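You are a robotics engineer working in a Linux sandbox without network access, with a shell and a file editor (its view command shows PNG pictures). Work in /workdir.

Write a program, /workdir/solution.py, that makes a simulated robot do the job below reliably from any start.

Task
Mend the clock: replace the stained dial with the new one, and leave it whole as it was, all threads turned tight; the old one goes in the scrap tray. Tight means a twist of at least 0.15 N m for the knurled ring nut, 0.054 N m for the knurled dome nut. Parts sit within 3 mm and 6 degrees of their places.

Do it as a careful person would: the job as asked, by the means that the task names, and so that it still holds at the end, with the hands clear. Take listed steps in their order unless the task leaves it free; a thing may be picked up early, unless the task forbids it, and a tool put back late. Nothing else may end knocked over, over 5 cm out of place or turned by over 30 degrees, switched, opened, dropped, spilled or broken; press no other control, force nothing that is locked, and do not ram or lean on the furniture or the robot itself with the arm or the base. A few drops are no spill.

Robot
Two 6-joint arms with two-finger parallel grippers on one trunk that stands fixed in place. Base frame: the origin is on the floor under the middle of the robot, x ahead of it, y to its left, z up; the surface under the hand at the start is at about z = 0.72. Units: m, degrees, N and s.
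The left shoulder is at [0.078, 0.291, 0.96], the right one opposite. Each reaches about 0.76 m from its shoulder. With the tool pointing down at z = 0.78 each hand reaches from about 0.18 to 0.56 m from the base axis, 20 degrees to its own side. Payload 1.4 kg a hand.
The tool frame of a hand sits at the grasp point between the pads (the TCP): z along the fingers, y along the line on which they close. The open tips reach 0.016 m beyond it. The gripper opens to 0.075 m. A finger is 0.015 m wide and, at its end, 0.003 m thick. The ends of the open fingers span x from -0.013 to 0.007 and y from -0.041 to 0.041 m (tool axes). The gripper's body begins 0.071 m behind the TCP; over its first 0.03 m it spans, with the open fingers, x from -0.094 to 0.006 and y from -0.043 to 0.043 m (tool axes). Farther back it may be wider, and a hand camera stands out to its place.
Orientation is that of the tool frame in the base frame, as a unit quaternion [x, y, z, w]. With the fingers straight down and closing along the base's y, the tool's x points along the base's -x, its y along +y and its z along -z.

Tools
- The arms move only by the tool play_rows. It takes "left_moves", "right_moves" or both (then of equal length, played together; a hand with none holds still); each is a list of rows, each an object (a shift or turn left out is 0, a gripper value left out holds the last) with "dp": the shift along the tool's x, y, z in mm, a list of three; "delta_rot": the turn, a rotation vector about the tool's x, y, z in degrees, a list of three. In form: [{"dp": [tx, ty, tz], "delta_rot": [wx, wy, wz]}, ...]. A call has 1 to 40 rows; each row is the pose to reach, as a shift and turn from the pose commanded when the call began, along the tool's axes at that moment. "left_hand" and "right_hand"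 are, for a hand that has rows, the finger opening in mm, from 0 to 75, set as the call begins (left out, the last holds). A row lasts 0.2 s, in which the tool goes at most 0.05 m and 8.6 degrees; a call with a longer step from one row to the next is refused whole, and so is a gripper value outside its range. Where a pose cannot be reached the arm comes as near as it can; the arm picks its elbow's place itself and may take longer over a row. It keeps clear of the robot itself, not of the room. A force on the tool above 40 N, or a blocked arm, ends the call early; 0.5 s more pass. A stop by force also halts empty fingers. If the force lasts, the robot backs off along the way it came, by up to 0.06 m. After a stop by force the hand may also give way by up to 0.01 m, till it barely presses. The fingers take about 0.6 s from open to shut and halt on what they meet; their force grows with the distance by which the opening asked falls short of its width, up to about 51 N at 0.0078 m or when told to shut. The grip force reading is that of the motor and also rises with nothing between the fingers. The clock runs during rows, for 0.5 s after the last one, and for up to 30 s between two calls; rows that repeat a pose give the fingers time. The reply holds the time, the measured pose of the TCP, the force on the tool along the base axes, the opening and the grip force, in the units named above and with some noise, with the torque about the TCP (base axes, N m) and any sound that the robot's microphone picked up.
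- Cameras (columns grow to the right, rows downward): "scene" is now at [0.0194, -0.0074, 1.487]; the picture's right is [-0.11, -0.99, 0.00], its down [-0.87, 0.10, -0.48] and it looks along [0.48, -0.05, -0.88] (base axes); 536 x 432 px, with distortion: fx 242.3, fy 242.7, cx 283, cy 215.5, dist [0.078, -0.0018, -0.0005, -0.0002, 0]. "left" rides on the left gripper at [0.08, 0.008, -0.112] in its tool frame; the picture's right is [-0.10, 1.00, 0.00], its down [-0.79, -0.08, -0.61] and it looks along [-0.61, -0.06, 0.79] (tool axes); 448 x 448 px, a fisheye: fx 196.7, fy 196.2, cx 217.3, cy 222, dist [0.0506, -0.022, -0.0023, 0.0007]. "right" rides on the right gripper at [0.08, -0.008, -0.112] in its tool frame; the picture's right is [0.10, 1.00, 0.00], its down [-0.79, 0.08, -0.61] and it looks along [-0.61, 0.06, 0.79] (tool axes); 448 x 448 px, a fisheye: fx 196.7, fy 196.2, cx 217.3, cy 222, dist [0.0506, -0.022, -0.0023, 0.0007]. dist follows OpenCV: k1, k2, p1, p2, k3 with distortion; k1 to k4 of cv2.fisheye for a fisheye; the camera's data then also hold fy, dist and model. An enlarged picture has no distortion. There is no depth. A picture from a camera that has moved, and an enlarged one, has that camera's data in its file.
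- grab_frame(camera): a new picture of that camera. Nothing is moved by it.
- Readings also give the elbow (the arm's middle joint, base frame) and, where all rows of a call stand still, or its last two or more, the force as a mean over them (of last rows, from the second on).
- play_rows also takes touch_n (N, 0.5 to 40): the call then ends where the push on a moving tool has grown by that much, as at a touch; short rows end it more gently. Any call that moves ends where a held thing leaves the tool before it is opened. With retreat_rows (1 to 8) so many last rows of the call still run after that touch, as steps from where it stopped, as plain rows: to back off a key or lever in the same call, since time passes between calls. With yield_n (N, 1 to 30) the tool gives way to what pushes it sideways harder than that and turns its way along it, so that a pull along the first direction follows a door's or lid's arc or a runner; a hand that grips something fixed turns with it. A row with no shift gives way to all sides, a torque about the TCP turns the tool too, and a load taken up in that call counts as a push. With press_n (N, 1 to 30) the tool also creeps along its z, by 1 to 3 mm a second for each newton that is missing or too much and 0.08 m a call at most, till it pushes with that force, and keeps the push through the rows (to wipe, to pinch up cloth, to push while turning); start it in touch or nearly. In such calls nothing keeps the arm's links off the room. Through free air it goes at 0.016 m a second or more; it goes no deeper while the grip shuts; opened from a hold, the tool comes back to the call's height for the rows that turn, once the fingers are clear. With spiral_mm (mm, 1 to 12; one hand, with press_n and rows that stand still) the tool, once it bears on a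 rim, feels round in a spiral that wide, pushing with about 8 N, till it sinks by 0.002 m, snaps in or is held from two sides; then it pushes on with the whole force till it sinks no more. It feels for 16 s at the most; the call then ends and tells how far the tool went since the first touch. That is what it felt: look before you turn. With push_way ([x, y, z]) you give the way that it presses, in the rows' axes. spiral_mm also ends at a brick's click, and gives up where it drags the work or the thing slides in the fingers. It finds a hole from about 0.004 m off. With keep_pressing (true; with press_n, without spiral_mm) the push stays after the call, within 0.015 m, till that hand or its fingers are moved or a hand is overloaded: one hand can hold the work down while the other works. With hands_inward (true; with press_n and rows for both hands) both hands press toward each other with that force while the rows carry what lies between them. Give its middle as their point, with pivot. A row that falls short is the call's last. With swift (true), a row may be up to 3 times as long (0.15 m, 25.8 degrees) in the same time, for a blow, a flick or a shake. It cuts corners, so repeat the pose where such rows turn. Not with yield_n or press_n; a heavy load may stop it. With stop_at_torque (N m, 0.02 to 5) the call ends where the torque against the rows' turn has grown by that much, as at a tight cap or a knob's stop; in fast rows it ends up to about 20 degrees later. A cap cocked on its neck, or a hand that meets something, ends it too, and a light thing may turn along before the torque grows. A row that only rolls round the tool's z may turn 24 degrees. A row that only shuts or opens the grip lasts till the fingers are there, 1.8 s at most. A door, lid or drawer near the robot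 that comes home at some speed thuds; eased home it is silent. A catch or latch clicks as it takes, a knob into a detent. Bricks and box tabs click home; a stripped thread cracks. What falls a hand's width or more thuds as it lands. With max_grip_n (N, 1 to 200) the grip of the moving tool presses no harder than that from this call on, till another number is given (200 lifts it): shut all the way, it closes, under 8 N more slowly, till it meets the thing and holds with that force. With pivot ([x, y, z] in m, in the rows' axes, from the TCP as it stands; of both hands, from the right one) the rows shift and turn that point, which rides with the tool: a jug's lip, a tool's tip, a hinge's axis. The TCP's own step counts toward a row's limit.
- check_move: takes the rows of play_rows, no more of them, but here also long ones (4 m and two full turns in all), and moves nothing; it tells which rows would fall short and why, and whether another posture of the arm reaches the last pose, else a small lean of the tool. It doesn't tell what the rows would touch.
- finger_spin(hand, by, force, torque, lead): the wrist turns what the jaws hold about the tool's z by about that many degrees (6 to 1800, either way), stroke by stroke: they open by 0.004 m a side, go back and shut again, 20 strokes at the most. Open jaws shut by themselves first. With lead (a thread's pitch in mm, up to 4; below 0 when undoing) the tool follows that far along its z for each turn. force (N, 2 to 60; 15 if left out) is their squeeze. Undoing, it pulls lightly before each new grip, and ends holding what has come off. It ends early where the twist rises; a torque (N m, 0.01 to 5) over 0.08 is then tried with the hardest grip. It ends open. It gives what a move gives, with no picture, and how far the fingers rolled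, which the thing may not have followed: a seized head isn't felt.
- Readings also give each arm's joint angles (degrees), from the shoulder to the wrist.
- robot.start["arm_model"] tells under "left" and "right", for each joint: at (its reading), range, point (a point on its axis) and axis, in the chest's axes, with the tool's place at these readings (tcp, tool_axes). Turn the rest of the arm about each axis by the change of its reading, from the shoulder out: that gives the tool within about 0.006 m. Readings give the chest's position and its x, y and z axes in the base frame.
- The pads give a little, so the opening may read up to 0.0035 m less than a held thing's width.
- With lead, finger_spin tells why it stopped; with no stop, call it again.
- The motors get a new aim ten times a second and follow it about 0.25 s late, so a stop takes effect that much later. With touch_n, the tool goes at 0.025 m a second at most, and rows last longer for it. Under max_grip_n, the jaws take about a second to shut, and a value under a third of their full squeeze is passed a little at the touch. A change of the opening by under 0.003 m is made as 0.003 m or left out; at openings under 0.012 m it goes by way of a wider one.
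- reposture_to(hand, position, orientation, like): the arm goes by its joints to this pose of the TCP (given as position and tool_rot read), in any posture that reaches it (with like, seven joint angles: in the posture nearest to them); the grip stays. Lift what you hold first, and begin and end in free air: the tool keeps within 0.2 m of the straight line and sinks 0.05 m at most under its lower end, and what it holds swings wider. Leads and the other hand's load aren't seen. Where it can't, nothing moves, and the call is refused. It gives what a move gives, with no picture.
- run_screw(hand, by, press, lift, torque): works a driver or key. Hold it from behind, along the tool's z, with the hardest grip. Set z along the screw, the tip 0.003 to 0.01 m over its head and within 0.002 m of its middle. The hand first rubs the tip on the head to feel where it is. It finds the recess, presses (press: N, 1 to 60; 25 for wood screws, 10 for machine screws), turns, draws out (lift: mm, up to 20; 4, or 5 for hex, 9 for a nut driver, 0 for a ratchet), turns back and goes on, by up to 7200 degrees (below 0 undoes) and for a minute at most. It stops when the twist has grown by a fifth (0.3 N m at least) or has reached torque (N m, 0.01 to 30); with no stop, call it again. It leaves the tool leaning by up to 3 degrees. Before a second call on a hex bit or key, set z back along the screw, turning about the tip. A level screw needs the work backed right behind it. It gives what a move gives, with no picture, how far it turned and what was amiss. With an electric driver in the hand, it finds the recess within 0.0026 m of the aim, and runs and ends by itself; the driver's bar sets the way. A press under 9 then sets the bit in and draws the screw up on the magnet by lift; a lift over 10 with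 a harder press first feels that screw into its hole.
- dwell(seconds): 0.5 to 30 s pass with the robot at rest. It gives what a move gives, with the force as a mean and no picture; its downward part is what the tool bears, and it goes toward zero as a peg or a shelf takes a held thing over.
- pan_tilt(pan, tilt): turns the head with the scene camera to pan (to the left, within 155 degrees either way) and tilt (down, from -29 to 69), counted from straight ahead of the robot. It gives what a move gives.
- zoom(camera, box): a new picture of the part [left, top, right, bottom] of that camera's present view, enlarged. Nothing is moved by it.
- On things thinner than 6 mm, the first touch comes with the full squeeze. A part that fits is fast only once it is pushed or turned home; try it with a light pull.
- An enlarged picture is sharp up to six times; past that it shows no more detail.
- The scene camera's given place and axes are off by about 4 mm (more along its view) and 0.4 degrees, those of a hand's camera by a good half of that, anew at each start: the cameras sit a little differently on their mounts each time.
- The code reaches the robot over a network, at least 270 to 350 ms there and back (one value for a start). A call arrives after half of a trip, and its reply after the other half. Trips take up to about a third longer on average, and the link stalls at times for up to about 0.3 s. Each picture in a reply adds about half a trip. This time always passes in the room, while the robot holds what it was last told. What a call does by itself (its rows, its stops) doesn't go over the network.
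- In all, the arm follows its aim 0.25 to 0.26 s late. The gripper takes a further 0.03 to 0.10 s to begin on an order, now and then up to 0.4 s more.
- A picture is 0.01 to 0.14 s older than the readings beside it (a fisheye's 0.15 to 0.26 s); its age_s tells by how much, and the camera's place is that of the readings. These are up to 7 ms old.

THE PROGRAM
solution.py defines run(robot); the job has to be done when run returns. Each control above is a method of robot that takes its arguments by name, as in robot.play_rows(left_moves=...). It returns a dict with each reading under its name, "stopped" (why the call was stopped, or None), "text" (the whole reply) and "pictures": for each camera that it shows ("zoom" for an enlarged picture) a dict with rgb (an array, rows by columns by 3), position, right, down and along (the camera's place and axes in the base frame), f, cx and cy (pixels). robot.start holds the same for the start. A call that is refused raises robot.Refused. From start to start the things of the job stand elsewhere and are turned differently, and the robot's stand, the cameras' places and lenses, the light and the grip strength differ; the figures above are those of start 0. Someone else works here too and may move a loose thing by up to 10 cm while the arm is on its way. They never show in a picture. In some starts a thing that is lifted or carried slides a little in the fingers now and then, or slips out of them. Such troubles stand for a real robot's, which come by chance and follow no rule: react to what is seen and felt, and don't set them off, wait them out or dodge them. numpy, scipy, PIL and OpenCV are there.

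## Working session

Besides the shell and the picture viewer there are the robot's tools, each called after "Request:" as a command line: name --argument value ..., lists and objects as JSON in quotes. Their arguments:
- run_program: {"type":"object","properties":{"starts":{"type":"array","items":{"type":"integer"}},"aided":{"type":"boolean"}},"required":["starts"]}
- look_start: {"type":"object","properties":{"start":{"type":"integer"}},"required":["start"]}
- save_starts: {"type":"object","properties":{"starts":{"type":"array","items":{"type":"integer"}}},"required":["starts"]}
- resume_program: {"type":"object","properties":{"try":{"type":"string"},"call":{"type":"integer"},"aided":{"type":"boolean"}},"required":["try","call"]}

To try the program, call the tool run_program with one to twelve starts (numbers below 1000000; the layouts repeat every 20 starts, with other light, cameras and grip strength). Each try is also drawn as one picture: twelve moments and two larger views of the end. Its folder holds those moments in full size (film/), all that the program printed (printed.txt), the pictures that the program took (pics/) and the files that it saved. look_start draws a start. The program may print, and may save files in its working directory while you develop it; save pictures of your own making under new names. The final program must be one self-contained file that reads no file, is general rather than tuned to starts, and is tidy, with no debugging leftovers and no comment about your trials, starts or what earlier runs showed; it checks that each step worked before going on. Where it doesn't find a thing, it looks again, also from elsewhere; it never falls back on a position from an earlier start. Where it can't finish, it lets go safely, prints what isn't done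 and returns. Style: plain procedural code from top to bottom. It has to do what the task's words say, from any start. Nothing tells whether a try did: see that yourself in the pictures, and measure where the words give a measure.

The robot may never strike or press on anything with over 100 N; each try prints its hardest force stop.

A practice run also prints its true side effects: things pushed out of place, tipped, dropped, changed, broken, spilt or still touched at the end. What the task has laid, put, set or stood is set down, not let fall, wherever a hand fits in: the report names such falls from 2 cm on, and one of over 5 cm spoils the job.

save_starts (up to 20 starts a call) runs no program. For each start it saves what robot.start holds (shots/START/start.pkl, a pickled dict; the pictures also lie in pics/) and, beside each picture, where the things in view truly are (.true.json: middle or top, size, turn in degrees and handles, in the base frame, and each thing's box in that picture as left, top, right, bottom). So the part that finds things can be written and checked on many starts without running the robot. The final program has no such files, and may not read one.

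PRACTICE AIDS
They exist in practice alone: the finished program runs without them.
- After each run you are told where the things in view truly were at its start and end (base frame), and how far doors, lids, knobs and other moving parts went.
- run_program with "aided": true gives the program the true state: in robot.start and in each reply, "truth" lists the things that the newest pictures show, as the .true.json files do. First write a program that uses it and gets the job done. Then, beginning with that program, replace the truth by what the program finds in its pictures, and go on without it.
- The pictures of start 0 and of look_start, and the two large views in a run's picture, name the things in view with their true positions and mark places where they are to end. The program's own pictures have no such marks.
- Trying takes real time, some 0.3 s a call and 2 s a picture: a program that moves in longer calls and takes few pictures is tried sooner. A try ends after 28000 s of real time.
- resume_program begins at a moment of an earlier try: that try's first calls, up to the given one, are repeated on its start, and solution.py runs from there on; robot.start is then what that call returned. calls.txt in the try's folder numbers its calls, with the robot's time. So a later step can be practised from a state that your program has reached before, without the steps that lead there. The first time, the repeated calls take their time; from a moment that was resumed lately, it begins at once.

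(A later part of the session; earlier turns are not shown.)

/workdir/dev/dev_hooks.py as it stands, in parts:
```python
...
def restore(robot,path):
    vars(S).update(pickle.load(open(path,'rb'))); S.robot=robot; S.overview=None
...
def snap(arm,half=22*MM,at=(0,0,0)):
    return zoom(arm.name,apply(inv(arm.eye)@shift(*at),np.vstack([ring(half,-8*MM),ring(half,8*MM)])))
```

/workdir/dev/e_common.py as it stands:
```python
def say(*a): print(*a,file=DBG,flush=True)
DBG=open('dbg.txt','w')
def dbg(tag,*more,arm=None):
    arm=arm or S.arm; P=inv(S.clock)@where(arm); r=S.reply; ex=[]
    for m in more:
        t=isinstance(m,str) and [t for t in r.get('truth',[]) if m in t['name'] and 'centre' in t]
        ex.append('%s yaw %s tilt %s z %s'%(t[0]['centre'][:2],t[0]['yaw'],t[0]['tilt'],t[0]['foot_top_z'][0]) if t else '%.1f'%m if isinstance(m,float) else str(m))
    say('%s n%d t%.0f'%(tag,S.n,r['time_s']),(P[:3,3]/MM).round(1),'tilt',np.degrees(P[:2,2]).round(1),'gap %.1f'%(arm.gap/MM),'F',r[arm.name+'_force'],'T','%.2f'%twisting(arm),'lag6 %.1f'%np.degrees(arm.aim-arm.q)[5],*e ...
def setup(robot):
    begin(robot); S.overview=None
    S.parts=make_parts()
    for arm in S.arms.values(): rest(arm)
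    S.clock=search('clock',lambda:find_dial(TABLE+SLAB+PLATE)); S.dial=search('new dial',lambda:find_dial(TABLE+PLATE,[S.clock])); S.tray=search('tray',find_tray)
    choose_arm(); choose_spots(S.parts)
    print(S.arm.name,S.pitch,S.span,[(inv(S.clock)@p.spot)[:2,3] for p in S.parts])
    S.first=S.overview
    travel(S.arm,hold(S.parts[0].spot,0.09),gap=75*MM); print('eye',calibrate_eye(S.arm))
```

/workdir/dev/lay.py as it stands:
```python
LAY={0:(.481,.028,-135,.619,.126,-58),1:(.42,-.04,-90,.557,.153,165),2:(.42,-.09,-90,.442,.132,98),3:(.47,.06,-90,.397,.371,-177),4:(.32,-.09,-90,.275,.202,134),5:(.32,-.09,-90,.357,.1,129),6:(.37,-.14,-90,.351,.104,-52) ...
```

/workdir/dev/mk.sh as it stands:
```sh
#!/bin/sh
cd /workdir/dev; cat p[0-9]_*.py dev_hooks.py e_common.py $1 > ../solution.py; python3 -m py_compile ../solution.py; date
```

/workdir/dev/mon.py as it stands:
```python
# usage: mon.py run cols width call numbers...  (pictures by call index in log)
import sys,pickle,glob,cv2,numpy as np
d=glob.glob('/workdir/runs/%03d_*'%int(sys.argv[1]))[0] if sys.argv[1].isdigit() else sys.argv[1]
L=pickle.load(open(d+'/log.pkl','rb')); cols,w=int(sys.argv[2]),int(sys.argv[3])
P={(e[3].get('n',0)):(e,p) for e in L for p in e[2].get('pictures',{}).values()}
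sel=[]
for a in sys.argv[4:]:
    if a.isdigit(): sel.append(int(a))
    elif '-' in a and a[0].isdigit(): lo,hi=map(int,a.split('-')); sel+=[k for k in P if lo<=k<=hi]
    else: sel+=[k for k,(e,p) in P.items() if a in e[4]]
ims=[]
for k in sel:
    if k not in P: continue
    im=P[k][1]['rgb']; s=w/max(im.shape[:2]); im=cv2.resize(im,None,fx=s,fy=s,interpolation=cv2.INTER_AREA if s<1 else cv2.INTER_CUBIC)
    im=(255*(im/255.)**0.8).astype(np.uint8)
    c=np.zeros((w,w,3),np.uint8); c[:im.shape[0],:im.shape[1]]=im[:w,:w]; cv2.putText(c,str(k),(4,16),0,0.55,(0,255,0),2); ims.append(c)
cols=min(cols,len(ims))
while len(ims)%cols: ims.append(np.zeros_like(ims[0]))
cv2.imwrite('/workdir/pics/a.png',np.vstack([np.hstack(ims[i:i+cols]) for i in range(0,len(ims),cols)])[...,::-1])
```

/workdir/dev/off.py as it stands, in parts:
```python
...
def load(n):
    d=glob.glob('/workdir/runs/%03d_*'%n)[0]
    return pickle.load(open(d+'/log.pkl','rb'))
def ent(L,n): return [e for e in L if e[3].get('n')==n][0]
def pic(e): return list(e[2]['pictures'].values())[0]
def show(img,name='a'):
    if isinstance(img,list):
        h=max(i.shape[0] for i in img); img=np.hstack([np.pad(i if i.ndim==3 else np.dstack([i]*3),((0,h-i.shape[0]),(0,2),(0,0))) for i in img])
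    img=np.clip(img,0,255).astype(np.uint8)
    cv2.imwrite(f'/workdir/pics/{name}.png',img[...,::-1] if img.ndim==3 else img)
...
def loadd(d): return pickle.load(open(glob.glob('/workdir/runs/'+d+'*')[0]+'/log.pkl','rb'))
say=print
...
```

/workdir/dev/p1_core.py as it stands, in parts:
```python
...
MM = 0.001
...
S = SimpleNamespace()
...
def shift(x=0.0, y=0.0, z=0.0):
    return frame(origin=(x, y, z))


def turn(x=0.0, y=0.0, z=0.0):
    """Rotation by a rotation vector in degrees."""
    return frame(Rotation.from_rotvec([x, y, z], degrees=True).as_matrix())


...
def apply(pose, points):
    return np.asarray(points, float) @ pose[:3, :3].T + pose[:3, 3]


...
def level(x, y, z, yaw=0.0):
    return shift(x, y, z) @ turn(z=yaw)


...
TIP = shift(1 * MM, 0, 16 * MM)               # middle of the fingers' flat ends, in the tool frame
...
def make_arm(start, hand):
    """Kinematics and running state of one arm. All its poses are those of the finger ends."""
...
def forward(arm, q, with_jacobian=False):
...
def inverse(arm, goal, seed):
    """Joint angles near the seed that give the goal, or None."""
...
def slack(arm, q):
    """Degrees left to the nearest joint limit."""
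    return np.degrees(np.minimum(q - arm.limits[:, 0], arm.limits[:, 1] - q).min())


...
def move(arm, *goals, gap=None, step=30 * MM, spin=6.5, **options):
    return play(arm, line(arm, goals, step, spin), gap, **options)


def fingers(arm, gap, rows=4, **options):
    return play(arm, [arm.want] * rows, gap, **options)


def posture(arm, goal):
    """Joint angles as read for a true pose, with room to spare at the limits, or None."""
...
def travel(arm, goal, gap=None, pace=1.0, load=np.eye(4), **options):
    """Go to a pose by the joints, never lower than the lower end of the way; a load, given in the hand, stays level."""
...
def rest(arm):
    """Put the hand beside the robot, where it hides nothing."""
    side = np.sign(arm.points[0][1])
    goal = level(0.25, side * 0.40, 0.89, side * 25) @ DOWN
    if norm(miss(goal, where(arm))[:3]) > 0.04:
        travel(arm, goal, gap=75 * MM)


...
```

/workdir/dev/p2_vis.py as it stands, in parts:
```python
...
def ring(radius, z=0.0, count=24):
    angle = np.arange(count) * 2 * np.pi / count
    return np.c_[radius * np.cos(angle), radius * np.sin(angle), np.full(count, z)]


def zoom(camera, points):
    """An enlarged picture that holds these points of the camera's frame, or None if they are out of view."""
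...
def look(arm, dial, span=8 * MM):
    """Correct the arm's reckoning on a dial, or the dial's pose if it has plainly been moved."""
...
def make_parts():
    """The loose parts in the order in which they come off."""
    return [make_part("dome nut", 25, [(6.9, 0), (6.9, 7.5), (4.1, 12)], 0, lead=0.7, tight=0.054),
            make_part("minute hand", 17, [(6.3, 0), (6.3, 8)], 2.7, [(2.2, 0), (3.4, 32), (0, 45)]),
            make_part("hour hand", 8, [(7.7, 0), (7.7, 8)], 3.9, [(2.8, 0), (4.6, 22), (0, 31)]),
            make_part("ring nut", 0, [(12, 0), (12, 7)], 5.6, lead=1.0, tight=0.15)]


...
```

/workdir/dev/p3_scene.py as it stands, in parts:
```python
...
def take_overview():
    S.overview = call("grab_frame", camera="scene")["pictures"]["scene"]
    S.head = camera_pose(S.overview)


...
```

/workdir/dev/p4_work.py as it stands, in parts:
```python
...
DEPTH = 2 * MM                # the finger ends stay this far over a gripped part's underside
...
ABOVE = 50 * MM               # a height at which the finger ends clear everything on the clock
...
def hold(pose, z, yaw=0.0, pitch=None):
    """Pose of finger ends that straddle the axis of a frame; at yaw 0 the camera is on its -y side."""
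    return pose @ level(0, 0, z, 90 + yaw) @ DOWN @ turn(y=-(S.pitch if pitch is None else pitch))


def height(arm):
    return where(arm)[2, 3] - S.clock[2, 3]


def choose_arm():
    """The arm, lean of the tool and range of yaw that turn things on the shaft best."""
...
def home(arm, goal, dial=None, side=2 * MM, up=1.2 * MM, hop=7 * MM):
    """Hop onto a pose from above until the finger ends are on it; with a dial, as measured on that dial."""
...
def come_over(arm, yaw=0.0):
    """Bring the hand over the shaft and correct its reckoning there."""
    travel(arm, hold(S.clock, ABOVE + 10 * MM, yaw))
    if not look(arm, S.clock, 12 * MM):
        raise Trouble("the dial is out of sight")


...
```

View /workdir/runs/018_start14/film.png

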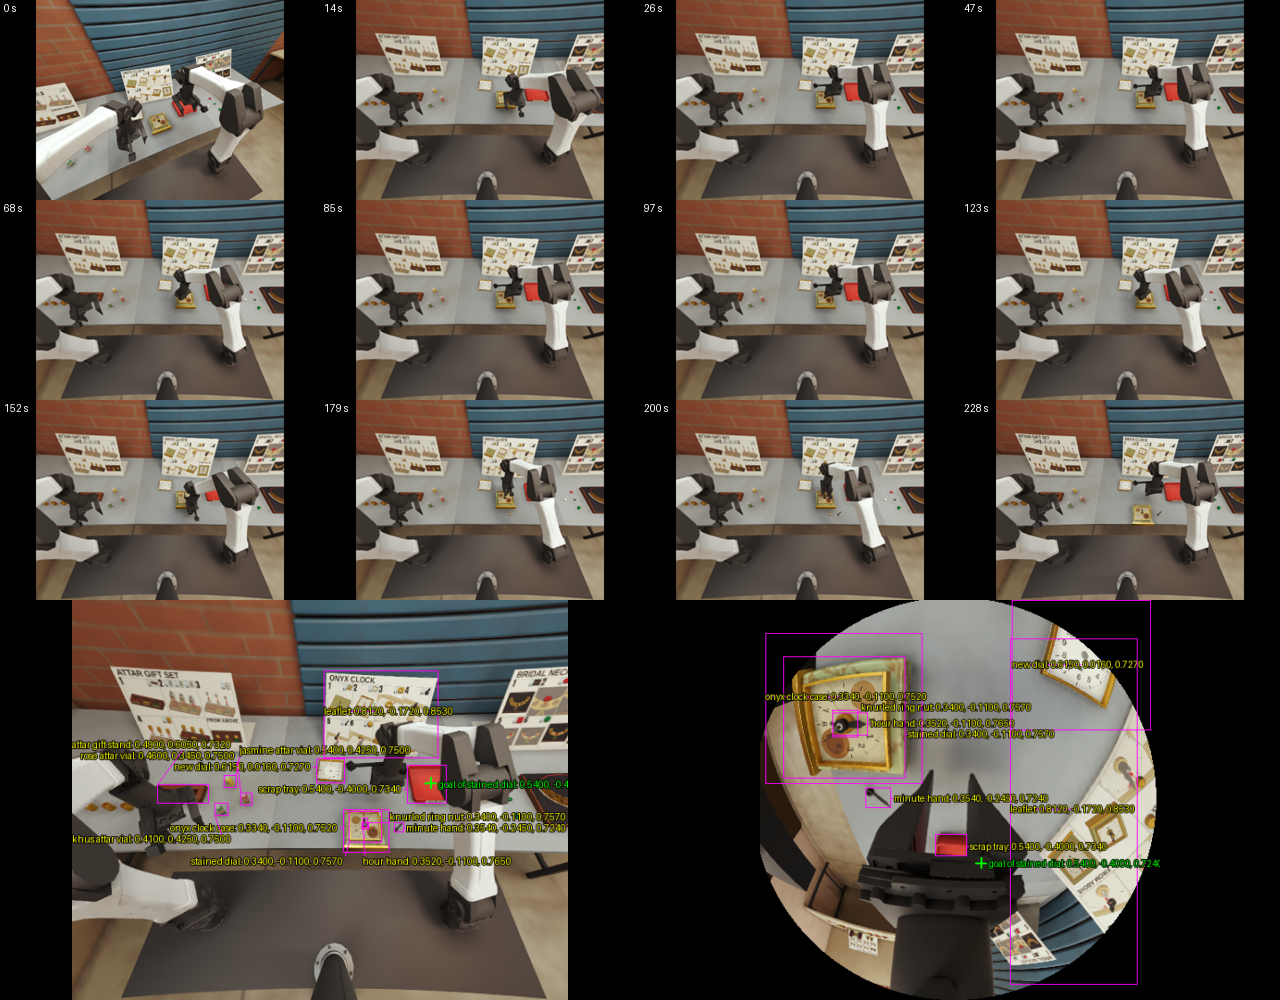

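```bash
cd /workdir/runs; for s in 0 2; do echo --- $s; grep -v -e '^turned' -e '   look' 018_start$s/dbg.txt | cut -c1-250; done; grep -h -e '^pull' -e pop 016_start2/printed.txt | cut -c1-150
```

```text
--- 0
== checkpoint dome call 9
loosen n19 t34 [-1.4 -0.  28.6] tilt [5.4 5.8] gap 12.8 F [-2.2, 1.7, -0.4] T 0.02 lag6 0.4 [0.481, 0.028] yaw -90.0 tilt 0 z 0.778
down n81 t205 [  19.3 -134.9  -33.6] tilt [0.2 8. ] gap 12.8 F [0.2, -0.1, 4.9] T 0.03 lag6 -0.9 [0.383, 0.104] yaw -60.0 tilt 2 z 0.72
   see dome nut n84 0.68 [ 2.06 -5.31] -0.0
parked n84 t209 [  18.9 -133.2   -5.7] tilt [0.2 8.4] gap 27.7 F [1.3, -1.1, -1.6] T 0.01 lag6 -0.7 [0.383, 0.104] yaw -60.0 tilt 0 z 0.72
== checkpoint minute call 85
   [95 play_rows] ['heard: pop']
pull n95 t226 [ 0.2 -0.3 27.8] tilt [-0.   7.4] gap 11.9 F [-2.0, 0.3, -0.7] T 0.01 lag6 -0.3 10 16.6
down n99 t234 [  79.9 -135.1  -36.5] tilt [5.6 4.9] gap 11.9 F [-1.0, 0.9, 5.6] T 0.01 lag6 -0.4 [0.338, 0.036] yaw -180.0 tilt 0 z 0.721
   see minute hand n102 0.59 [ 0.84 -3.42] -0.5
parked n102 t238 [  77.1 -131.5   -7.1] tilt [5.3 5.4] gap 26.8 F [0.0, 0.8, -1.2] T 0.04 lag6 0.1 [0.338, 0.036] yaw 180.0 tilt 0 z 0.72
== checkpoint hour call 103
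pull n113 t255 [-0.1 -1.3  8.2] tilt [-0.   7.5] gap 14.8 F [-5.8, 4.4, -8.2] T 0.06 lag6 -0.1 10 6.6
   [114 play_rows] ['heard: pop']
pull n114 t257 [-1.7  0.8 18.3] tilt [-0.1  7.9] gap 14.8 F [-3.7, 2.1, -0.9] T 0.03 lag6 -0.1 16 6.6
down n118 t265 [ -45.9 -138.9  -37.7] tilt [-0.1  7.7] gap 14.9 F [-1.0, 0.3, 3.1] T 0.02 lag6 -0.2 [0.435, 0.145] yaw -135.0 tilt 1 z 0.721
   see hour hand n121 0.51 [-0.71 -6.11] -0.0
parked n121 t269 [ -48.  -137.3   -9.2] tilt [-0.2  7.5] gap 29.0 F [0.2, -0.5, -1.8] T 0.00 lag6 0.3 [0.435, 0.145] yaw -136.0 tilt 0 z 0.72
== checkpoint ring call 122
loosen n134 t292 [ 0.8 -0.2  2.7] tilt [5.7 5.2] gap 22.9 F [-3.7, 2.3, 1.0] T 0.02 lag6 0.2 [0.48, 0.029] yaw -91.0 tilt 0 z 0.753
down n182 t443 [131.  -50.7 -33.4] tilt [0.  7.7] gap 22.3 F [-0.4, 2.0, 4.9] T 0.01 lag6 -0.6 [0.354, -0.036] yaw -61.0 tilt 0 z 0.722
   see ring nut n185 0.64 [-0.33 -1.08] -0.0
parked n185 t447 [128.9 -49.7  -8.3] tilt [-0.1  7.9] gap 38.3 F [-0.9, 0.4, -2.0] T 0.01 lag6 -0.2 [0.355, -0.036] yaw -61.0 tilt 0 z 0.72
== checkpoint scrap call 186
scrap 0.0 right [0.05 0.   0.  ] [ 0.  0. -1.]
dial gripped n194 t466 [54.1 -0.9 -0.4] tilt [ 0.3 -0.2] gap 3.1 F [-1.8, -0.3, 1.5] T 0.14 lag6 0.4 [0.481, 0.028] yaw -135.0 tilt 0 z 0.75 [0.619, 0.126] yaw -58.0 tilt 0 z 0.72
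dial lifted n195 t468 [54.1 -0.9 11.1] tilt [ 0.3 -0.3] gap 3.1 F [-1.8, 0.2, -2.0] T 0.04 lag6 0.4 [0.481, 0.028] yaw -136.0 tilt 0 z 0.76 [0.619, 0.126] yaw -58.0 tilt 0 z 0.72
dial up n197 t470 [55.2 -0.9 40.9] tilt [ 0.6 -0.2] gap 3.1 F [-0.2, -0.1, -2.8] T 0.02 lag6 0.3 [0.48, 0.027] yaw -136.0 tilt 1 z 0.789 [0.619, 0.126] yaw -58.0 tilt 0 z 0.72 [ 0.8 -1.6 -0.5  0.1  0.2  0.4]
dial carried n198 t475 [256.4  20.8  43.5] tilt [-0.3 -0.3] gap 3.1 F [2.2, 2.3, -0.3] T 0.01 lag6 0.3 [0.352, -0.203] yaw 135.0 tilt 0 z 0.791 [0.619, 0.126] yaw -58.0 tilt 0 z 0.72
dial down n200 t479 [257.6  21.4 -26.4] tilt [-0.  -0.2] gap 3.1 F [-1.6, -0.7, 9.5] T 0.01 lag6 0.3 [0.353, -0.205] yaw 134.0 tilt 0 z 0.724 [0.619, 0.126] yaw -58.0 tilt 0 z 0.72
dial laid n202 t484 [254.5  22.7  45. ] tilt [-0.6 -0.1] gap 14.0 F [1.7, 1.1, -1.7] T 0.03 lag6 0.0 [0.353, -0.205] yaw 134.0 tilt 0 z 0.724 [0.619, 0.126] yaw -58.0 tilt 0 z 0.72
in tray True
== checkpoint bare call 203
== checkpoint new call 210
new 1.4876538139835005 left [-0.05  0.    0.  ] [ 0.    0.41 -0.91]
dial gripped n217 t511 [-178.6  -24.   -27.9] tilt [-22.7   5. ] gap 3.1 F [-2.7, 0.9, 1.4] T 0.01 lag6 0.1 [0.353, -0.205] yaw 134.0 tilt 0 z 0.724 [0.619, 0.126] yaw -57.0 tilt 0 z 0.72
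dial lifted n218 t513 [-177.3  -25.7  -19. ] tilt [-22.4   4.3] gap 3.1 F [-2.3, 1.2, -1.2] T 0.00 lag6 0.1 [0.353, -0.205] yaw 134.0 tilt 0 z 0.724 [0.617, 0.127] yaw -57.0 tilt 1 z 0.726
dial up n220 t515 [-177.9  -24.1   43.9] tilt [-22.4   4.4] gap 3.1 F [4.9, -1.7, -1.2] T 0.04 lag6 -0.0 [0.353, -0.205] yaw 134.0 tilt 0 z 0.724 [0.618, 0.127] yaw -57.0 tilt 1 z 0.788 [-0.8 -0.2  1.  -0.  -0.  -0. ]
== checkpoint held call 220
hover n223 t521 [-54.1  -4.2  62.9] tilt [-0.2 22.3] gap 3.1 F [0.2, 0.5, -1.7] T 0.02 lag6 -0.2 [0.475, 0.028] yaw -135.0 tilt 2 z 0.814 [0.476, 0.033] yaw -135.0 tilt 0 z 0.72
hover n225 t522 [-54.4  -1.3  50. ] tilt [-0.5 23.3] gap 3.1 F [-0.2, 0.1, 1.5] T 0.01 lag6 -0.2 [0.479, 0.026] yaw -135.0 tilt 1 z 0.802 [0.476, 0.033] yaw -135.0 tilt 0 z 0.72
--- 2
== checkpoint dome call 9
loosen n21 t35 [ 0.3 -2.1 27.9] tilt [ 0.2 -0.3] gap 12.6 F [-2.8, -1.7, -1.7] T 0.06 lag6 -1.2 [0.42, -0.09] yaw -47.0 tilt 0 z 0.778
down n73 t179 [  44.2 -135.9  -32.8] tilt [ 0.4 -0.3] gap 12.8 F [-1.5, -0.2, 8.2] T 0.04 lag6 0.3 [0.285, -0.137] yaw -146.0 tilt 0 z 0.72
   see dome nut n76 0.59 [-0.2  -3.92] -0.0
parked n76 t183 [  41.8 -132.7   -6.3] tilt [0.1 0.2] gap 27.8 F [1.4, -0.1, -3.2] T 0.02 lag6 0.4 [0.285, -0.137] yaw -146.0 tilt 0 z 0.72
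== checkpoint minute call 77
   [87 play_rows] ['heard: pop']
pull n87 t198 [ 0.4  1.1 28. ] tilt [0.  0.3] gap 11.8 F [0.1, 0.6, -0.9] T 0.00 lag6 0.2 10 19.1
down n91 t207 [ 106.6 -124.8  -32.7] tilt [ 0.1 -0.5] gap 11.8 F [-0.6, -2.3, 12.5] T 0.03 lag6 0.8 [0.299, -0.209] yaw -135.0 tilt 0 z 0.72
   see minute hand n94 0.67 [ 3.5  -0.52] 0.5
parked n94 t211 [ 105.2 -120.7   -6.6] tilt [ 0.1 -0.1] gap 26.8 F [-1.5, 0.1, -1.6] T 0.00 lag6 0.5 [0.299, -0.209] yaw -135.0 tilt 0 z 0.72
== checkpoint hour call 95
pull n107 t230 [ 1.3 -2.  10.5] tilt [ 0.2 -0.3] gap 14.8 F [-4.7, -1.1, -8.8] T 0.03 lag6 -0.3 10 8.7
pull n108 t231 [ 1.2 -2.  11. ] tilt [ 0.3 -0.5] gap 14.8 F [-4.1, -1.4, -11.9] T 0.00 lag6 -0.3 16 8.7
   [109 play_rows] ['heard: pop']
pull n109 t232 [-0.9  1.4 33.7] tilt [ 0.1 -0.1] gap 14.8 F [-0.8, -1.0, -1.7] T 0.04 lag6 -0.2 22 8.7
down n113 t240 [ -22.6 -132.7  -33.3] tilt [-0.1 -0. ] gap 14.8 F [-1.5, -1.8, 5.9] T 0.04 lag6 -0.6 [0.297, -0.066] yaw -45.0 tilt 0 z 0.72
   see hour hand n116 0.62 [-0.42  2.65] -0.0
parked n116 t244 [ -23.  -131.    -6.7] tilt [-0.2  0.1] gap 29.8 F [1.3, -0.3, -2.3] T 0.01 lag6 -0.4 [0.297, -0.066] yaw -45.0 tilt 0 z 0.72
== checkpoint ring call 117
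loosen n129 t268 [ 1.2 -2.   2.2] tilt [ 0.1 -0.5] gap 22.2 F [-2.6, -1.4, 0.6] T 0.05 lag6 -0.5 [0.42, -0.09] yaw -47.0 tilt 0 z 0.753
down n174 t403 [129.7 -41.2 -35. ] tilt [ 0.1 -0.2] gap 22.4 F [-1.1, -0.4, 4.7] T 0.03 lag6 0.7 [0.377, -0.215] yaw 165.0 tilt 0 z 0.721
   see ring nut n177 0.69 [ 2.02 -1.24] 0.0
parked n177 t407 [129.1 -39.2  -7.2] tilt [-0.3 -0.4] gap 38.4 F [-0.1, -0.4, -1.7] T 0.01 lag6 0.8 [0.377, -0.215] yaw 165.0 tilt 0 z 0.72
== checkpoint scrap call 178
scrap 0.0 right [-0.   -0.05  0.  ] [ 0.  0. -1.]
dial gripped n187 t422 [ -0.1 -52.7   0.3] tilt [0.5 0. ] gap 3.2 F [0.7, 1.4, 5.4] T 0.04 lag6 0.1 [0.42, -0.09] yaw -90.0 tilt 0 z 0.75 [0.442, 0.132] yaw 98.0 tilt 0 z 0.72
dial lifted n188 t424 [ -0.7 -51.5  14.9] tilt [0.1 0.3] gap 3.0 F [0.6, 0.5, -1.8] T 0.02 lag6 0.2 [0.421, -0.089] yaw -90.0 tilt 1 z 0.763 [0.442, 0.132] yaw 98.0 tilt 0 z 0.72
dial up n190 t426 [  0.  -51.9  44.7] tilt [0.2 0.2] gap 3.0 F [0.0, 0.8, -2.4] T 0.00 lag6 0.3 [0.421, -0.09] yaw -90.0 tilt 0 z 0.792 [0.442, 0.132] yaw 98.0 tilt 0 z 0.72 [ 0.3 -0.1  0.7  0.  -0.5  0.1]
dial carried n191 t430 [256.3  27.3  46.2] tilt [ 0.6 -0.3] gap 3.0 F [2.4, 0.5, -1.4] T 0.00 lag6 -0.3 [0.498, -0.334] yaw -90.0 tilt 0 z 0.794 [0.442, 0.132] yaw 98.0 tilt 0 z 0.72
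dial down n193 t435 [258.3  27.9 -28.7] tilt [ 0.8 -0.2] gap 3.0 F [0.1, -0.4, 5.0] T 0.03 lag6 0.2 [0.499, -0.336] yaw -90.0 tilt 0 z 0.724 [0.442, 0.132] yaw 98.0 tilt 0 z 0.72
dial laid n195 t440 [257.2  28.4  45.7] tilt [ 0.7 -0.1] gap 14.0 F [1.8, 0.9, -2.3] T 0.03 lag6 0.2 [0.499, -0.336] yaw -90.0 tilt 0 z 0.724 [0.442, 0.132] yaw 98.0 tilt 0 z 0.72
in tray True
== checkpoint bare call 196
stopover 2.1920996936907846 0.0 (array([0.38, 0.09]), np.float64(-44.8758544975287))
dial gripped n209 t484 [-274.5   16.8  -27.8] tilt [0.3 0.2] gap 3.0 F [1.0, 0.2, 1.8] T 0.02 lag6 0.3 [0.499, -0.336] yaw -90.0 tilt 0 z 0.724 [0.441, 0.132] yaw 98.0 tilt 0 z 0.72
dial lifted n210 t485 [-276.1   13.9  -17.4] tilt [ 0.2 -0.6] gap 3.0 F [3.5, -0.3, -2.0] T 0.02 lag6 0.2 [0.499, -0.336] yaw -90.0 tilt 0 z 0.724 [0.438, 0.133] yaw 98.0 tilt 1 z 0.73
dial up n212 t488 [-275.3   12.4   43.2] tilt [ 0.1 -0.7] gap 3.0 F [2.7, 0.4, -2.1] T 0.01 lag6 0.3 [0.499, -0.336] yaw -90.0 tilt 0 z 0.724 [0.437, 0.133] yaw 98.0 tilt 1 z 0.792 [1.8 1.1 2.3 0.1 0.1 0.2]
dial carried n213 t494 [-135.8   -8.    45.3] tilt [ 0.  -0.7] gap 3.0 F [1.4, -1.5, -0.1] T 0.04 lag6 -0.4 [0.499, -0.336] yaw -90.0 tilt 0 z 0.724 [0.371, 0.079] yaw -45.0 tilt 1 z 0.794
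dial down n215 t498 [-132.6   -5.9  -27.6] tilt [ 0.  -0.3] gap 3.0 F [-0.5, 1.3, 5.9] T 0.00 lag6 -0.4 [0.499, -0.336] yaw -90.0 tilt 0 z 0.724 [0.373, 0.077] yaw -45.0 tilt 0 z 0.72
dial laid n217 t503 [-132.9   -5.4   44.9] tilt [-0.2 -0.5] gap 14.0 F [-0.9, 1.4, -1.3] T 0.01 lag6 -0.1 [0.499, -0.336] yaw -90.0 tilt 0 z 0.724 [0.372, 0.078] yaw -45.0 tilt 0 z 0.72
== checkpoint new call 217
new 0.0 right [-0.   -0.05  0.  ] [ 0.  0. -1.]
dial gripped n231 t527 [-134.4  -77.5  -29.4] tilt [-0.2  0.2] gap 3.0 F [-0.4, -2.8, 1.4] T 0.01 lag6 0.4 [0.499, -0.336] yaw -90.0 tilt 0 z 0.724 [0.373, 0.078] yaw -45.0 tilt 0 z 0.72
dial lifted n232 t529 [-129.5  -78.9  -21.1] tilt [ 1.2 -0.7] gap 3.0 F [-1.7, -0.8, -1.3] T 0.04 lag6 0.1 [0.499, -0.336] yaw -90.0 tilt 0 z 0.724 [0.371, 0.075] yaw -45.0 tilt 1 z 0.724
dial up n234 t532 [-130.9  -77.5   41. ] tilt [ 1.  -0.6] gap 3.0 F [-2.2, -0.3, -0.6] T 0.02 lag6 0.2 [0.499, -0.336] yaw -90.0 tilt 0 z 0.724 [0.372, 0.077] yaw -45.0 tilt 1 z 0.784 [ 1.  -0.1  0.6  0.  -0.   0.1]
== checkpoint held call 234
hover n237 t537 [ -0.6 -51.8  63.5] tilt [ 0.6 -0.5] gap 3.0 F [2.0, 2.8, -0.3] T 0.04 lag6 1.2 [0.409, -0.087] yaw -89.0 tilt 0 z 0.807 [0.414, -0.09] yaw -90.0 tilt 0 z 0.72
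hover n239 t538 [  1.1 -53.   45. ] tilt [ 0.5 -0.4] gap 3.0 F [-0.1, 0.6, 1.4] T 0.01 lag6 0.9 [0.408, -0.09] yaw -90.0 tilt 0 z 0.79 [0.414, -0.09] yaw -90.0 tilt 0 z 0.72
   [81 play_rows t=194] ['heard: pop']
pull n81 t194 [-0.4 -0.6 28.6] tilt [ 0.3 -0.4] gap 11.8 F [-0.8, -0.8, -0.3] T -0.05 lag6 -0.3 10 19.0
pull n103 t225 [ 0.3 -0.7 11.8] tilt [ 0.3 -0.1] gap 14.8 F [0.3, 0.7, -4.4] T 0.01 lag6 0.2 10 9.7
pull n104 t226 [ 0.6 -0.7 12.2] tilt [ 0.3 -0.1] gap 14.8 F [-0.3, 0.7, -6.2] T 0.01 lag6 0.2 16 9.7
pull n105 t227 [ 0.7 -0.6 12.5] tilt [ 0.3 -0.1] gap 14.8 F [-1.2, 1.5, -8.5] T 0.03 lag6 0.2 22 9.7
   [106 play_rows t=229] ['heard: pop']
pull n106 t229 [-0.1  2.4 34.6] tilt [-0.   0.5] gap 14.8 F [-1.4, -0.5, -1.4] T 0.03 lag6 0.3 28 9.7
```

```bash
cd /workdir; grep -h -e '^loosen' runs/018_start{5,14}/dbg.txt | cut -c1-200; python3 - <<'EOF'
import sys; sys.path.insert(0,'/workdir/dev')
from off import *
ims=[]
for d in ('018_start0','018_start2'):
    L=loadd(d)
    P=[e for e in L if e[0]=='zoom' and e[4][-2:]!=[] and ('snap' in e[4] or e[4]==['main','zoom','call'] or e[4][-3:]==['main','zoom','call'])]
    print([(e[3]['n'],e[4]) for e in P])
EOF
```

```text
loosen n19 t34 [-0.3 -0.8 28.2] tilt [ 0.2 -0.2] gap 12.6 F [0.4, 0.1, 3.0] T 0.06 lag6 -0.2 [0.32, -0.09] yaw -44.0 tilt 0 z 0.778
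loosen n19 t32 [-1.9 -1.6 27.5] tilt [-0.2 -0.6] gap 12.8 F [-4.5, -0.9, -0.7] T 0.04 lag6 -0.5 [0.47, -0.14] yaw -45.0 tilt 0 z 0.778
[(206, ['snap', 'zoom']), (207, ['snap', 'zoom'])]
[(198, ['snap', 'zoom']), (199, ['snap', 'zoom'])]
```

```bash
cd /workdir; python3 dev/mon.py runs/018_start0 5 300 206-225; cp pics/a.png pics/b.png; python3 dev/mon.py runs/018_start2 5 300 198-202 236-239; python3 - <<'EOF'
import sys; sys.path.insert(0,'/workdir/dev')
from off import *
ims=[]
for d,ns in (('018_start0',(206,207,210,223,225)),('018_start2',(198,199,202,237,239))):
    L=loadd(d); row=[]
    for n in ns:
        im=pic(ent(L,n))['rgb']; s=330/max(im.shape[:2]); im=cv2.resize(im,None,fx=s,fy=s,interpolation=cv2.INTER_AREA); c=np.zeros((330,330,3),np.uint8); c[:im.shape[0],:im.shape[1]]=im[:330,:330]; row.append(c)
    ims.append(np.hstack(row))
show(np.vstack(ims))
EOF
```

```text
(no output)
```

View /workdir/pics/a.png

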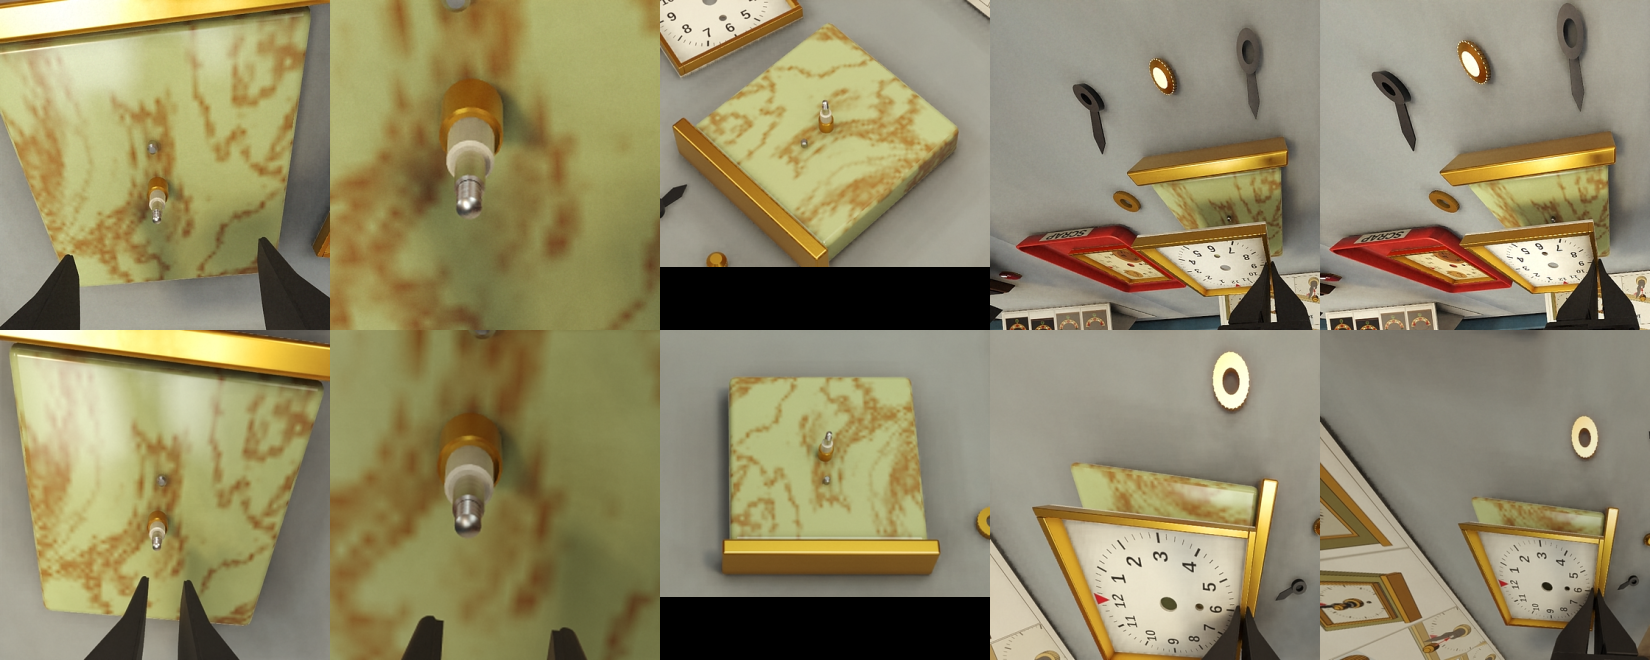

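```bash
cd /workdir/dev; cat > t_hold.py <<'EOF'
import sys,time; sys.path.insert(0,'/workdir/dev')
from off import *
from lay import LAY
for k in (0,1,2,3,4,6,14,16,17,18,19):
    st=pickle.load(open(f'/workdir/shots/{k}/start.pkl','rb'))
    S.arms={h:make_arm(st,h) for h in ('left','right')}; S.parts=make_parts()
    cx,cy,cyaw,dx,dy,dyaw=LAY[k]
    S.clock=level(cx,cy,.753,cyaw); choose_arm()
    o=[a for a in S.arms.values() if a is not S.arm][0]
    out=[]
    for az in (-30,0,30):
      for yaw in (0,180):
        a=az+(0 if o.name=='left' else 180); y=yaw+(0 if o.name=='left' else 180)
        g=hold(S.clock@turn(z=a)@shift(-0.031)@turn(y=-45),0,y,0)
        q=posture(o,g); out.append('-' if q is None else '%d/%d:%d,%d'%(az,yaw,slack(o,q),np.degrees(q[2])))
    print(k,o.name,out)
EOF
python3 t_hold.py
cat > e15.py <<'EOF'
def main(robot):
    restore(robot,CK); arm=S.arm; part=S.parts[2]
    o=[a for a in S.arms.values() if a is not arm][0]
    rest(arm)
    az=0 if o.name=='left' else 180
    g=hold(S.clock@turn(z=az)@shift(-0.031)@turn(y=-45),0,az,0)
    travel(o,shift(z=0.07)@g,gap=0)
    say('look',look(o,S.clock,25*MM))
    move(o,shift(z=0.025)@g); look(o,S.clock)
    home(o,shift(z=0.008)@g,S.clock,side=2*MM,up=3*MM)
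    for d in (0,-6,-12,-20):
        move(o,shift(z=d*MM)@g,step=3*MM); dbg('press',d,'case',arm=o)
    snap(o,60*MM)
    come_over(arm); dbg('over',arm=arm)
    move(arm,hold(S.clock,ABOVE-10*MM),gap=part.width+8*MM); look(arm,S.clock); dbg('40',arm=arm)
    z=part.seat+DEPTH
    move(arm,hold(S.clock,0.025)); dbg('25',arm=arm); dbg('holder',arm=o)
    home(arm,hold(S.clock,z),S.clock); dbg('home',arm=arm); dbg('holder',arm=o)
    take_overview(); zoom('scene',apply(inv(S.head)@S.clock@shift(z=0.06),ring(0.15)))
    fingers(arm,0,6,max_grip_n=200); before=height(arm)
    for lift in range(10,70,4):
        move(arm,hold(S.clock,z+lift*MM),step=3*MM); dbg('pull',lift,'case',arm=arm); dbg('    holder',arm=o)
        if height(arm)>before+6*MM: break
EOF
(echo "CK='/workdir/runs/018_start5/ck_hour.pkl'"; cat e15.py) > tmp.py; ./mk.sh tmp.py
```

```text
0 right ['-30/0:8,122', '-30/180:56,107', '0/0:39,118', '0/180:25,123', '30/0:53,93', '-']
1 left ['-', '-', '0/0:47,93', '-', '30/0:50,123', '30/180:15,133']
2 left ['-', '-', '0/0:50,87', '-', '30/0:45,116', '30/180:19,124']
3 right ['-30/0:51,107', '-30/180:13,120', '0/0:47,72', '-', '-', '-']
4 left ['-30/0:43,76', '-', '0/0:53,115', '-', '-', '-']
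6 left ['-30/0:29,33', '-', '0/0:54,94', '-', '30/0:37,118', '30/180:27,121']
14 left ['-', '-', '0/0:47,57', '-', '30/0:44,94', '30/180:19,103']
16 left ['-30/0:35,53', '-', '0/0:51,102', '-', '30/0:42,127', '30/180:24,132']
17 right ['-30/0:51,107', '-30/180:13,119', '0/0:47,72', '-', '-', '-']
18 left ['-', '-', '0/0:46,75', '-', '30/0:53,110', '30/180:11,123']
19 left ['-30/0:43,65', '-', '0/0:56,107', '-', '-', '-']
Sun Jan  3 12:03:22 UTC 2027
```

Request:
resume_program --try "018_start5" --call 73 --aided true

```text
start 5: the program ran to its end; ended at 230 s after 29 calls; force stops 0; side effects: clock face old is still touched; clock hour is still touched; picture: runs/019_start5/film.png
truly, at the start (base frame, m): new dial middle [0.357, 0.1, 0.727], turned 129.0 degrees; knurled ring nut middle [0.32, -0.09, 0.757], turned -90.0 degrees; hour hand middle [0.332, -0.09, 0.765], turned -90.0 degrees; minute hand middle [0.339, -0.09, 0.774], turned -90.0 degrees; knurled dome nut middle [0.32, -0.09, 0.784], turned -90.0 degrees; stained dial middle [0.32, -0.09, 0.757], turned -90.0 degrees; scrap tray top [0.39, -0.35, 0.724], turned -90.0 degrees; onyx clock case middle [0.314, -0.09, 0.752], turned -90.0 degrees; scrap tray middle [0.39, -0.35, 0.734], turned -90.0 degrees; leaflet middle [0.628, -0.188, 0.853], turned -87.0 degrees; round gem middle [0.32, -0.56, 0.726], turned -90.0 degrees; rose attar vial middle [0.31, 0.395, 0.75], turned -78.0 degrees; small round gem middle [0.32, -0.63, 0.726], turned -90.0 degrees; drop gem middle [0.248, -0.629, 0.726], turned 60.0 degrees; square gem middle [0.39, -0.63, 0.726], turned -110.0 degrees
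truly, at the end (base frame, m): new dial middle [0.357, 0.1, 0.727], turned 129.0 degrees; knurled ring nut middle [0.32, -0.09, 0.757], turned -90.0 degrees; hour hand middle [0.333, -0.089, 0.791], turned -89.0 degrees; minute hand middle [0.351, -0.213, 0.724], turned -89.0 degrees; knurled dome nut middle [0.276, -0.22, 0.726], turned -46.0 degrees; stained dial middle [0.32, -0.09, 0.757], turned -90.0 degrees; scrap tray top [0.39, -0.35, 0.724], turned -90.0 degrees; onyx clock case middle [0.314, -0.09, 0.752], turned -90.0 degrees; scrap tray middle [0.39, -0.35, 0.734], turned -90.0 degrees; leaflet middle [0.628, -0.188, 0.853], turned -87.0 degrees
```

```bash
cd /workdir; cut -c1-260 runs/019_start5/dbg.txt; python3 dev/mon.py runs/019_start5 4 380 74-110
```

```text
   look n76 [ 6.65 -5.69 -1.27] [ 1.7  -0.28 -1.49]
look True
   look n78 [ 1.03  0.24 -1.29] [ 0.06 -0.03 -0.09]
   look n80 [-0.17  0.13 -0.01] [-0.01  0.02  0.04]
   look n82 [ 0.14  0.26 -0.35] [-0.    0.03  0.04]
press n83 t206 [-29.3   0.9   2.7] tilt [40.7  0. ] gap 0.0 F [-2.6, 2.3, 1.8] T 0.01 lag6 -0.3 0 [0.314, -0.09] yaw -90.0 tilt 0 z 0.72
press n84 t207 [-26.2   2.6   2.5] tilt [41.4  0.1] gap 0.0 F [-0.8, 1.2, 1.7] T 0.02 lag6 -0.4 -6 [0.314, -0.09] yaw -90.0 tilt 0 z 0.72
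press n85 t208 [-21.4   5.8   2.1] tilt [42.3  0.1] gap 0.0 F [-1.7, 1.2, 4.0] T 0.02 lag6 -0.5 -12 [0.314, -0.09] yaw -90.0 tilt 0 z 0.72
press n86 t210 [-18.2   7.1   1.2] tilt [43.3 -0.1] gap 0.0 F [-1.8, 2.4, 5.0] T 0.01 lag6 -0.7 -20 [0.314, -0.09] yaw -90.0 tilt 0 z 0.72
   look n89 [0.61 0.13 0.46] [-0.01  0.   -0.09]
over n89 t214 [-0.7 -0.4 60. ] tilt [0.2 0. ] gap 75.0 F [-2.2, -3.0, 0.6] T 0.06 lag6 0.3
   look n91 [0.01 0.74 0.11] [ 0.07  0.09 -0.03]
40 n91 t216 [-0.3 -1.1 40.9] tilt [0.2 0.1] gap 48.9 F [1.9, 1.0, 0.9] T 0.00 lag6 0.1
25 n92 t218 [-0.7 -0.4 25.5] tilt [0.2 0. ] gap 23.4 F [-0.3, -0.4, 0.4] T 0.02 lag6 -0.1
holder n92 t218 [-18.1   7.1   1.3] tilt [43.3 -0.1] gap 0.0 F [-1.8, 2.2, 6.0] T 0.00 lag6 -0.7
   look n94 [ 0.55  0.28 -0.59] [-0.05 -0.03 -0.11]
home n94 t219 [-0.6 -0.6 10.5] tilt [0.2 0.1] gap 23.4 F [-0.7, 0.6, 1.3] T 0.03 lag6 0.1
holder n94 t219 [-18.1   7.1   1.3] tilt [43.3 -0.1] gap 0.0 F [-1.8, 1.7, 6.1] T 0.02 lag6 -0.7
pull n98 t225 [ 0.8 -1.3 11.6] tilt [ 0.3 -0.1] gap 14.7 F [-2.1, 0.5, -8.3] T 0.00 lag6 -0.0 10 [0.314, -0.09] yaw -90.0 tilt 0 z 0.72
    holder n98 t225 [-18.1   7.    1.3] tilt [43.3 -0.1] gap 0.0 F [-1.5, 1.2, 6.8] T 0.00 lag6 -0.7
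pull n99 t226 [ 1.  -1.3 11.6] tilt [ 0.3 -0.2] gap 14.7 F [-1.3, 1.4, -9.7] T 0.02 lag6 0.0 14 [0.314, -0.09] yaw -90.0 tilt 0 z 0.72
    holder n99 t226 [-18.1   7.1   1.3] tilt [43.3 -0.1] gap 0.0 F [-1.1, 2.3, 6.4] T 0.03 lag6 -0.7
pull n100 t227 [ 1.  -1.3 11.8] tilt [ 0.3 -0.2] gap 14.7 F [-1.1, 1.5, -11.6] T 0.02 lag6 0.0 18 [0.314, -0.09] yaw -90.0 tilt 0 z 0.72
    holder n100 t227 [-18.1   7.    1.3] tilt [43.3 -0.1] gap 0.0 F [-1.3, 2.3, 5.7] T 0.02 lag6 -0.7
pull n101 t228 [ 1.  -1.3 12.1] tilt [ 0.3 -0.1] gap 14.7 F [-1.4, 1.0, -13.6] T 0.01 lag6 0.0 22 [0.314, -0.09] yaw -90.0 tilt 0 z 0.72
    holder n101 t228 [-18.1   7.    1.3] tilt [43.3 -0.1] gap 0.0 F [-1.7, 2.4, 6.6] T 0.03 lag6 -0.7
   [102 play_rows] ['heard: pop']
pull n102 t230 [-1.2  2.4 37.3] tilt [-0.2  0.7] gap 14.7 F [-1.3, -0.4, -1.6] T 0.03 lag6 0.1 26 [0.314, -0.09] yaw -90.0 tilt 0 z 0.72
    holder n102 t230 [-18.1   7.2   1.3] tilt [43.3 -0. ] gap 0.0 F [-3.0, 2.2, 6.1] T 0.01 lag6 -0.7
```

View /workdir/pics/a.png

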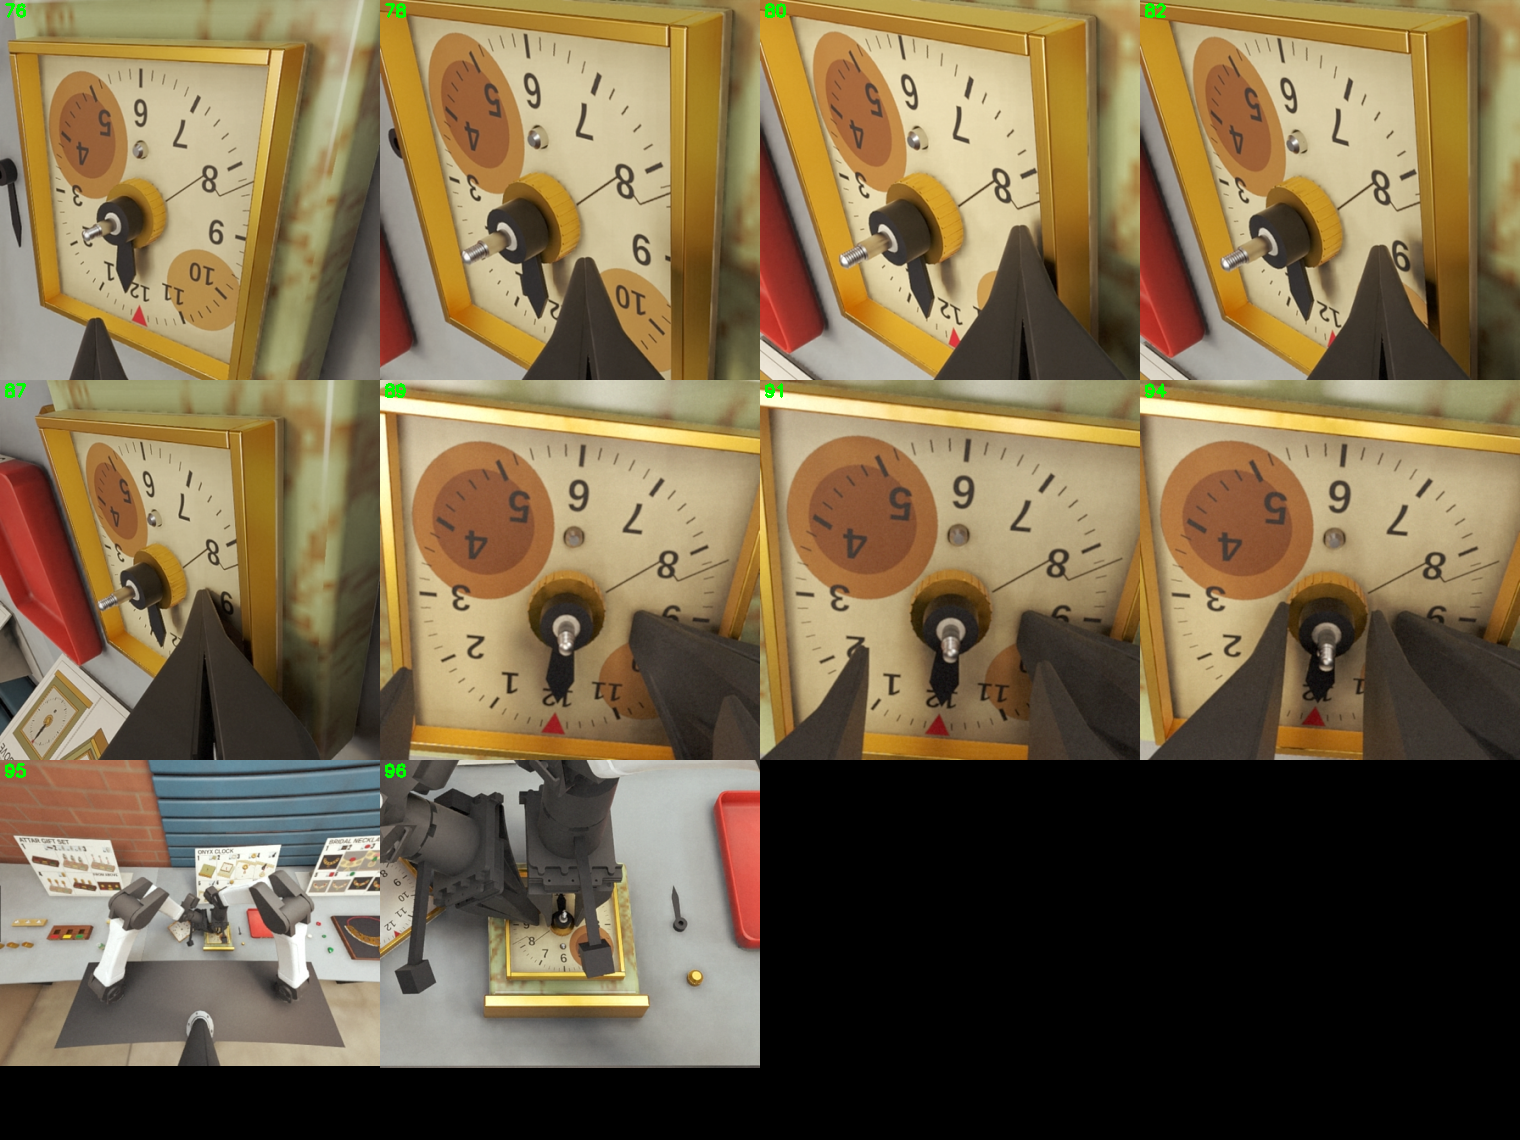

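```bash
cd /workdir; python3 - <<'EOF'
import sys; sys.path.insert(0,'/workdir/dev')
from off import *
for runs in (['018_start5','019_start5'],['018_start0'],['018_start2'],['018_start14']):
  for hand in ('left','right'):
    X=[];Y=[]
    for d in runs:
        for e in loadd(d):
            r=e[2]
            if e[0]!='play_rows' or r['stopped'] or hand+'_moves' not in e[1]: continue
            a=e[3]['arms'][hand]
            # aim after the call
            origin=forward(a,a.aim)@inv(TIP); row=e[1][hand+'_moves'][-1]
            goal=origin@shift(*np.array(row['dp'])*MM)@turn(*row['delta_rot'])@TIP
            aim=inverse(a,goal,a.q)
            pose,J=forward(a,a.q,True); tcp=(pose@inv(TIP))[:3,3]
            F=np.array(r[hand+'_force']); T=np.array(r[hand+'_torque'])+np.cross(tcp-pose[:3,3],F)
            X.append(a.q-aim); Y.append(J.T@np.r_[F,T])
    if len(X)<20: continue
    X=np.array(X);Y=np.array(Y)
    ok=np.abs(X).max(1)<0.15
    out=[]
    for j in range(6):
        A=np.c_[X[ok,j],np.ones(ok.sum())]; c=np.linalg.lstsq(A,Y[ok,j],rcond=None)[0]; out.append('%.1f(%.2f,r%.2f)'%(c[0],c[1],np.std(A@c-Y[ok,j])))
    print(runs,hand,len(X),out)
EOF
```

```text
['018_start5', '019_start5'] right 76 ['28.2(0.08,r0.22)', '53.3(0.17,r0.65)', '50.7(0.10,r0.50)', '10.7(-0.09,r0.41)', '10.0(-0.03,r0.12)', '1.5(-0.01,r0.07)']
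['018_start0'] left 155 ['25.7(0.03,r0.31)', '24.1(0.04,r0.84)', '26.4(0.21,r1.02)', '15.2(-0.08,r0.90)', '5.1(0.02,r0.11)', '-0.1(0.04,r0.14)']
['018_start2'] right 158 ['25.4(-0.00,r0.25)', '22.9(-0.06,r0.74)', '45.0(0.09,r0.64)', '4.9(-0.11,r0.47)', '1.4(-0.03,r0.11)', '-0.5(-0.02,r0.07)']
['018_start14'] right 75 ['30.7(-0.04,r0.25)', '62.5(0.29,r1.01)', '75.2(0.31,r0.72)', '5.3(0.01,r0.64)', '8.5(-0.03,r0.11)', '-1.7(-0.04,r0.07)']
```

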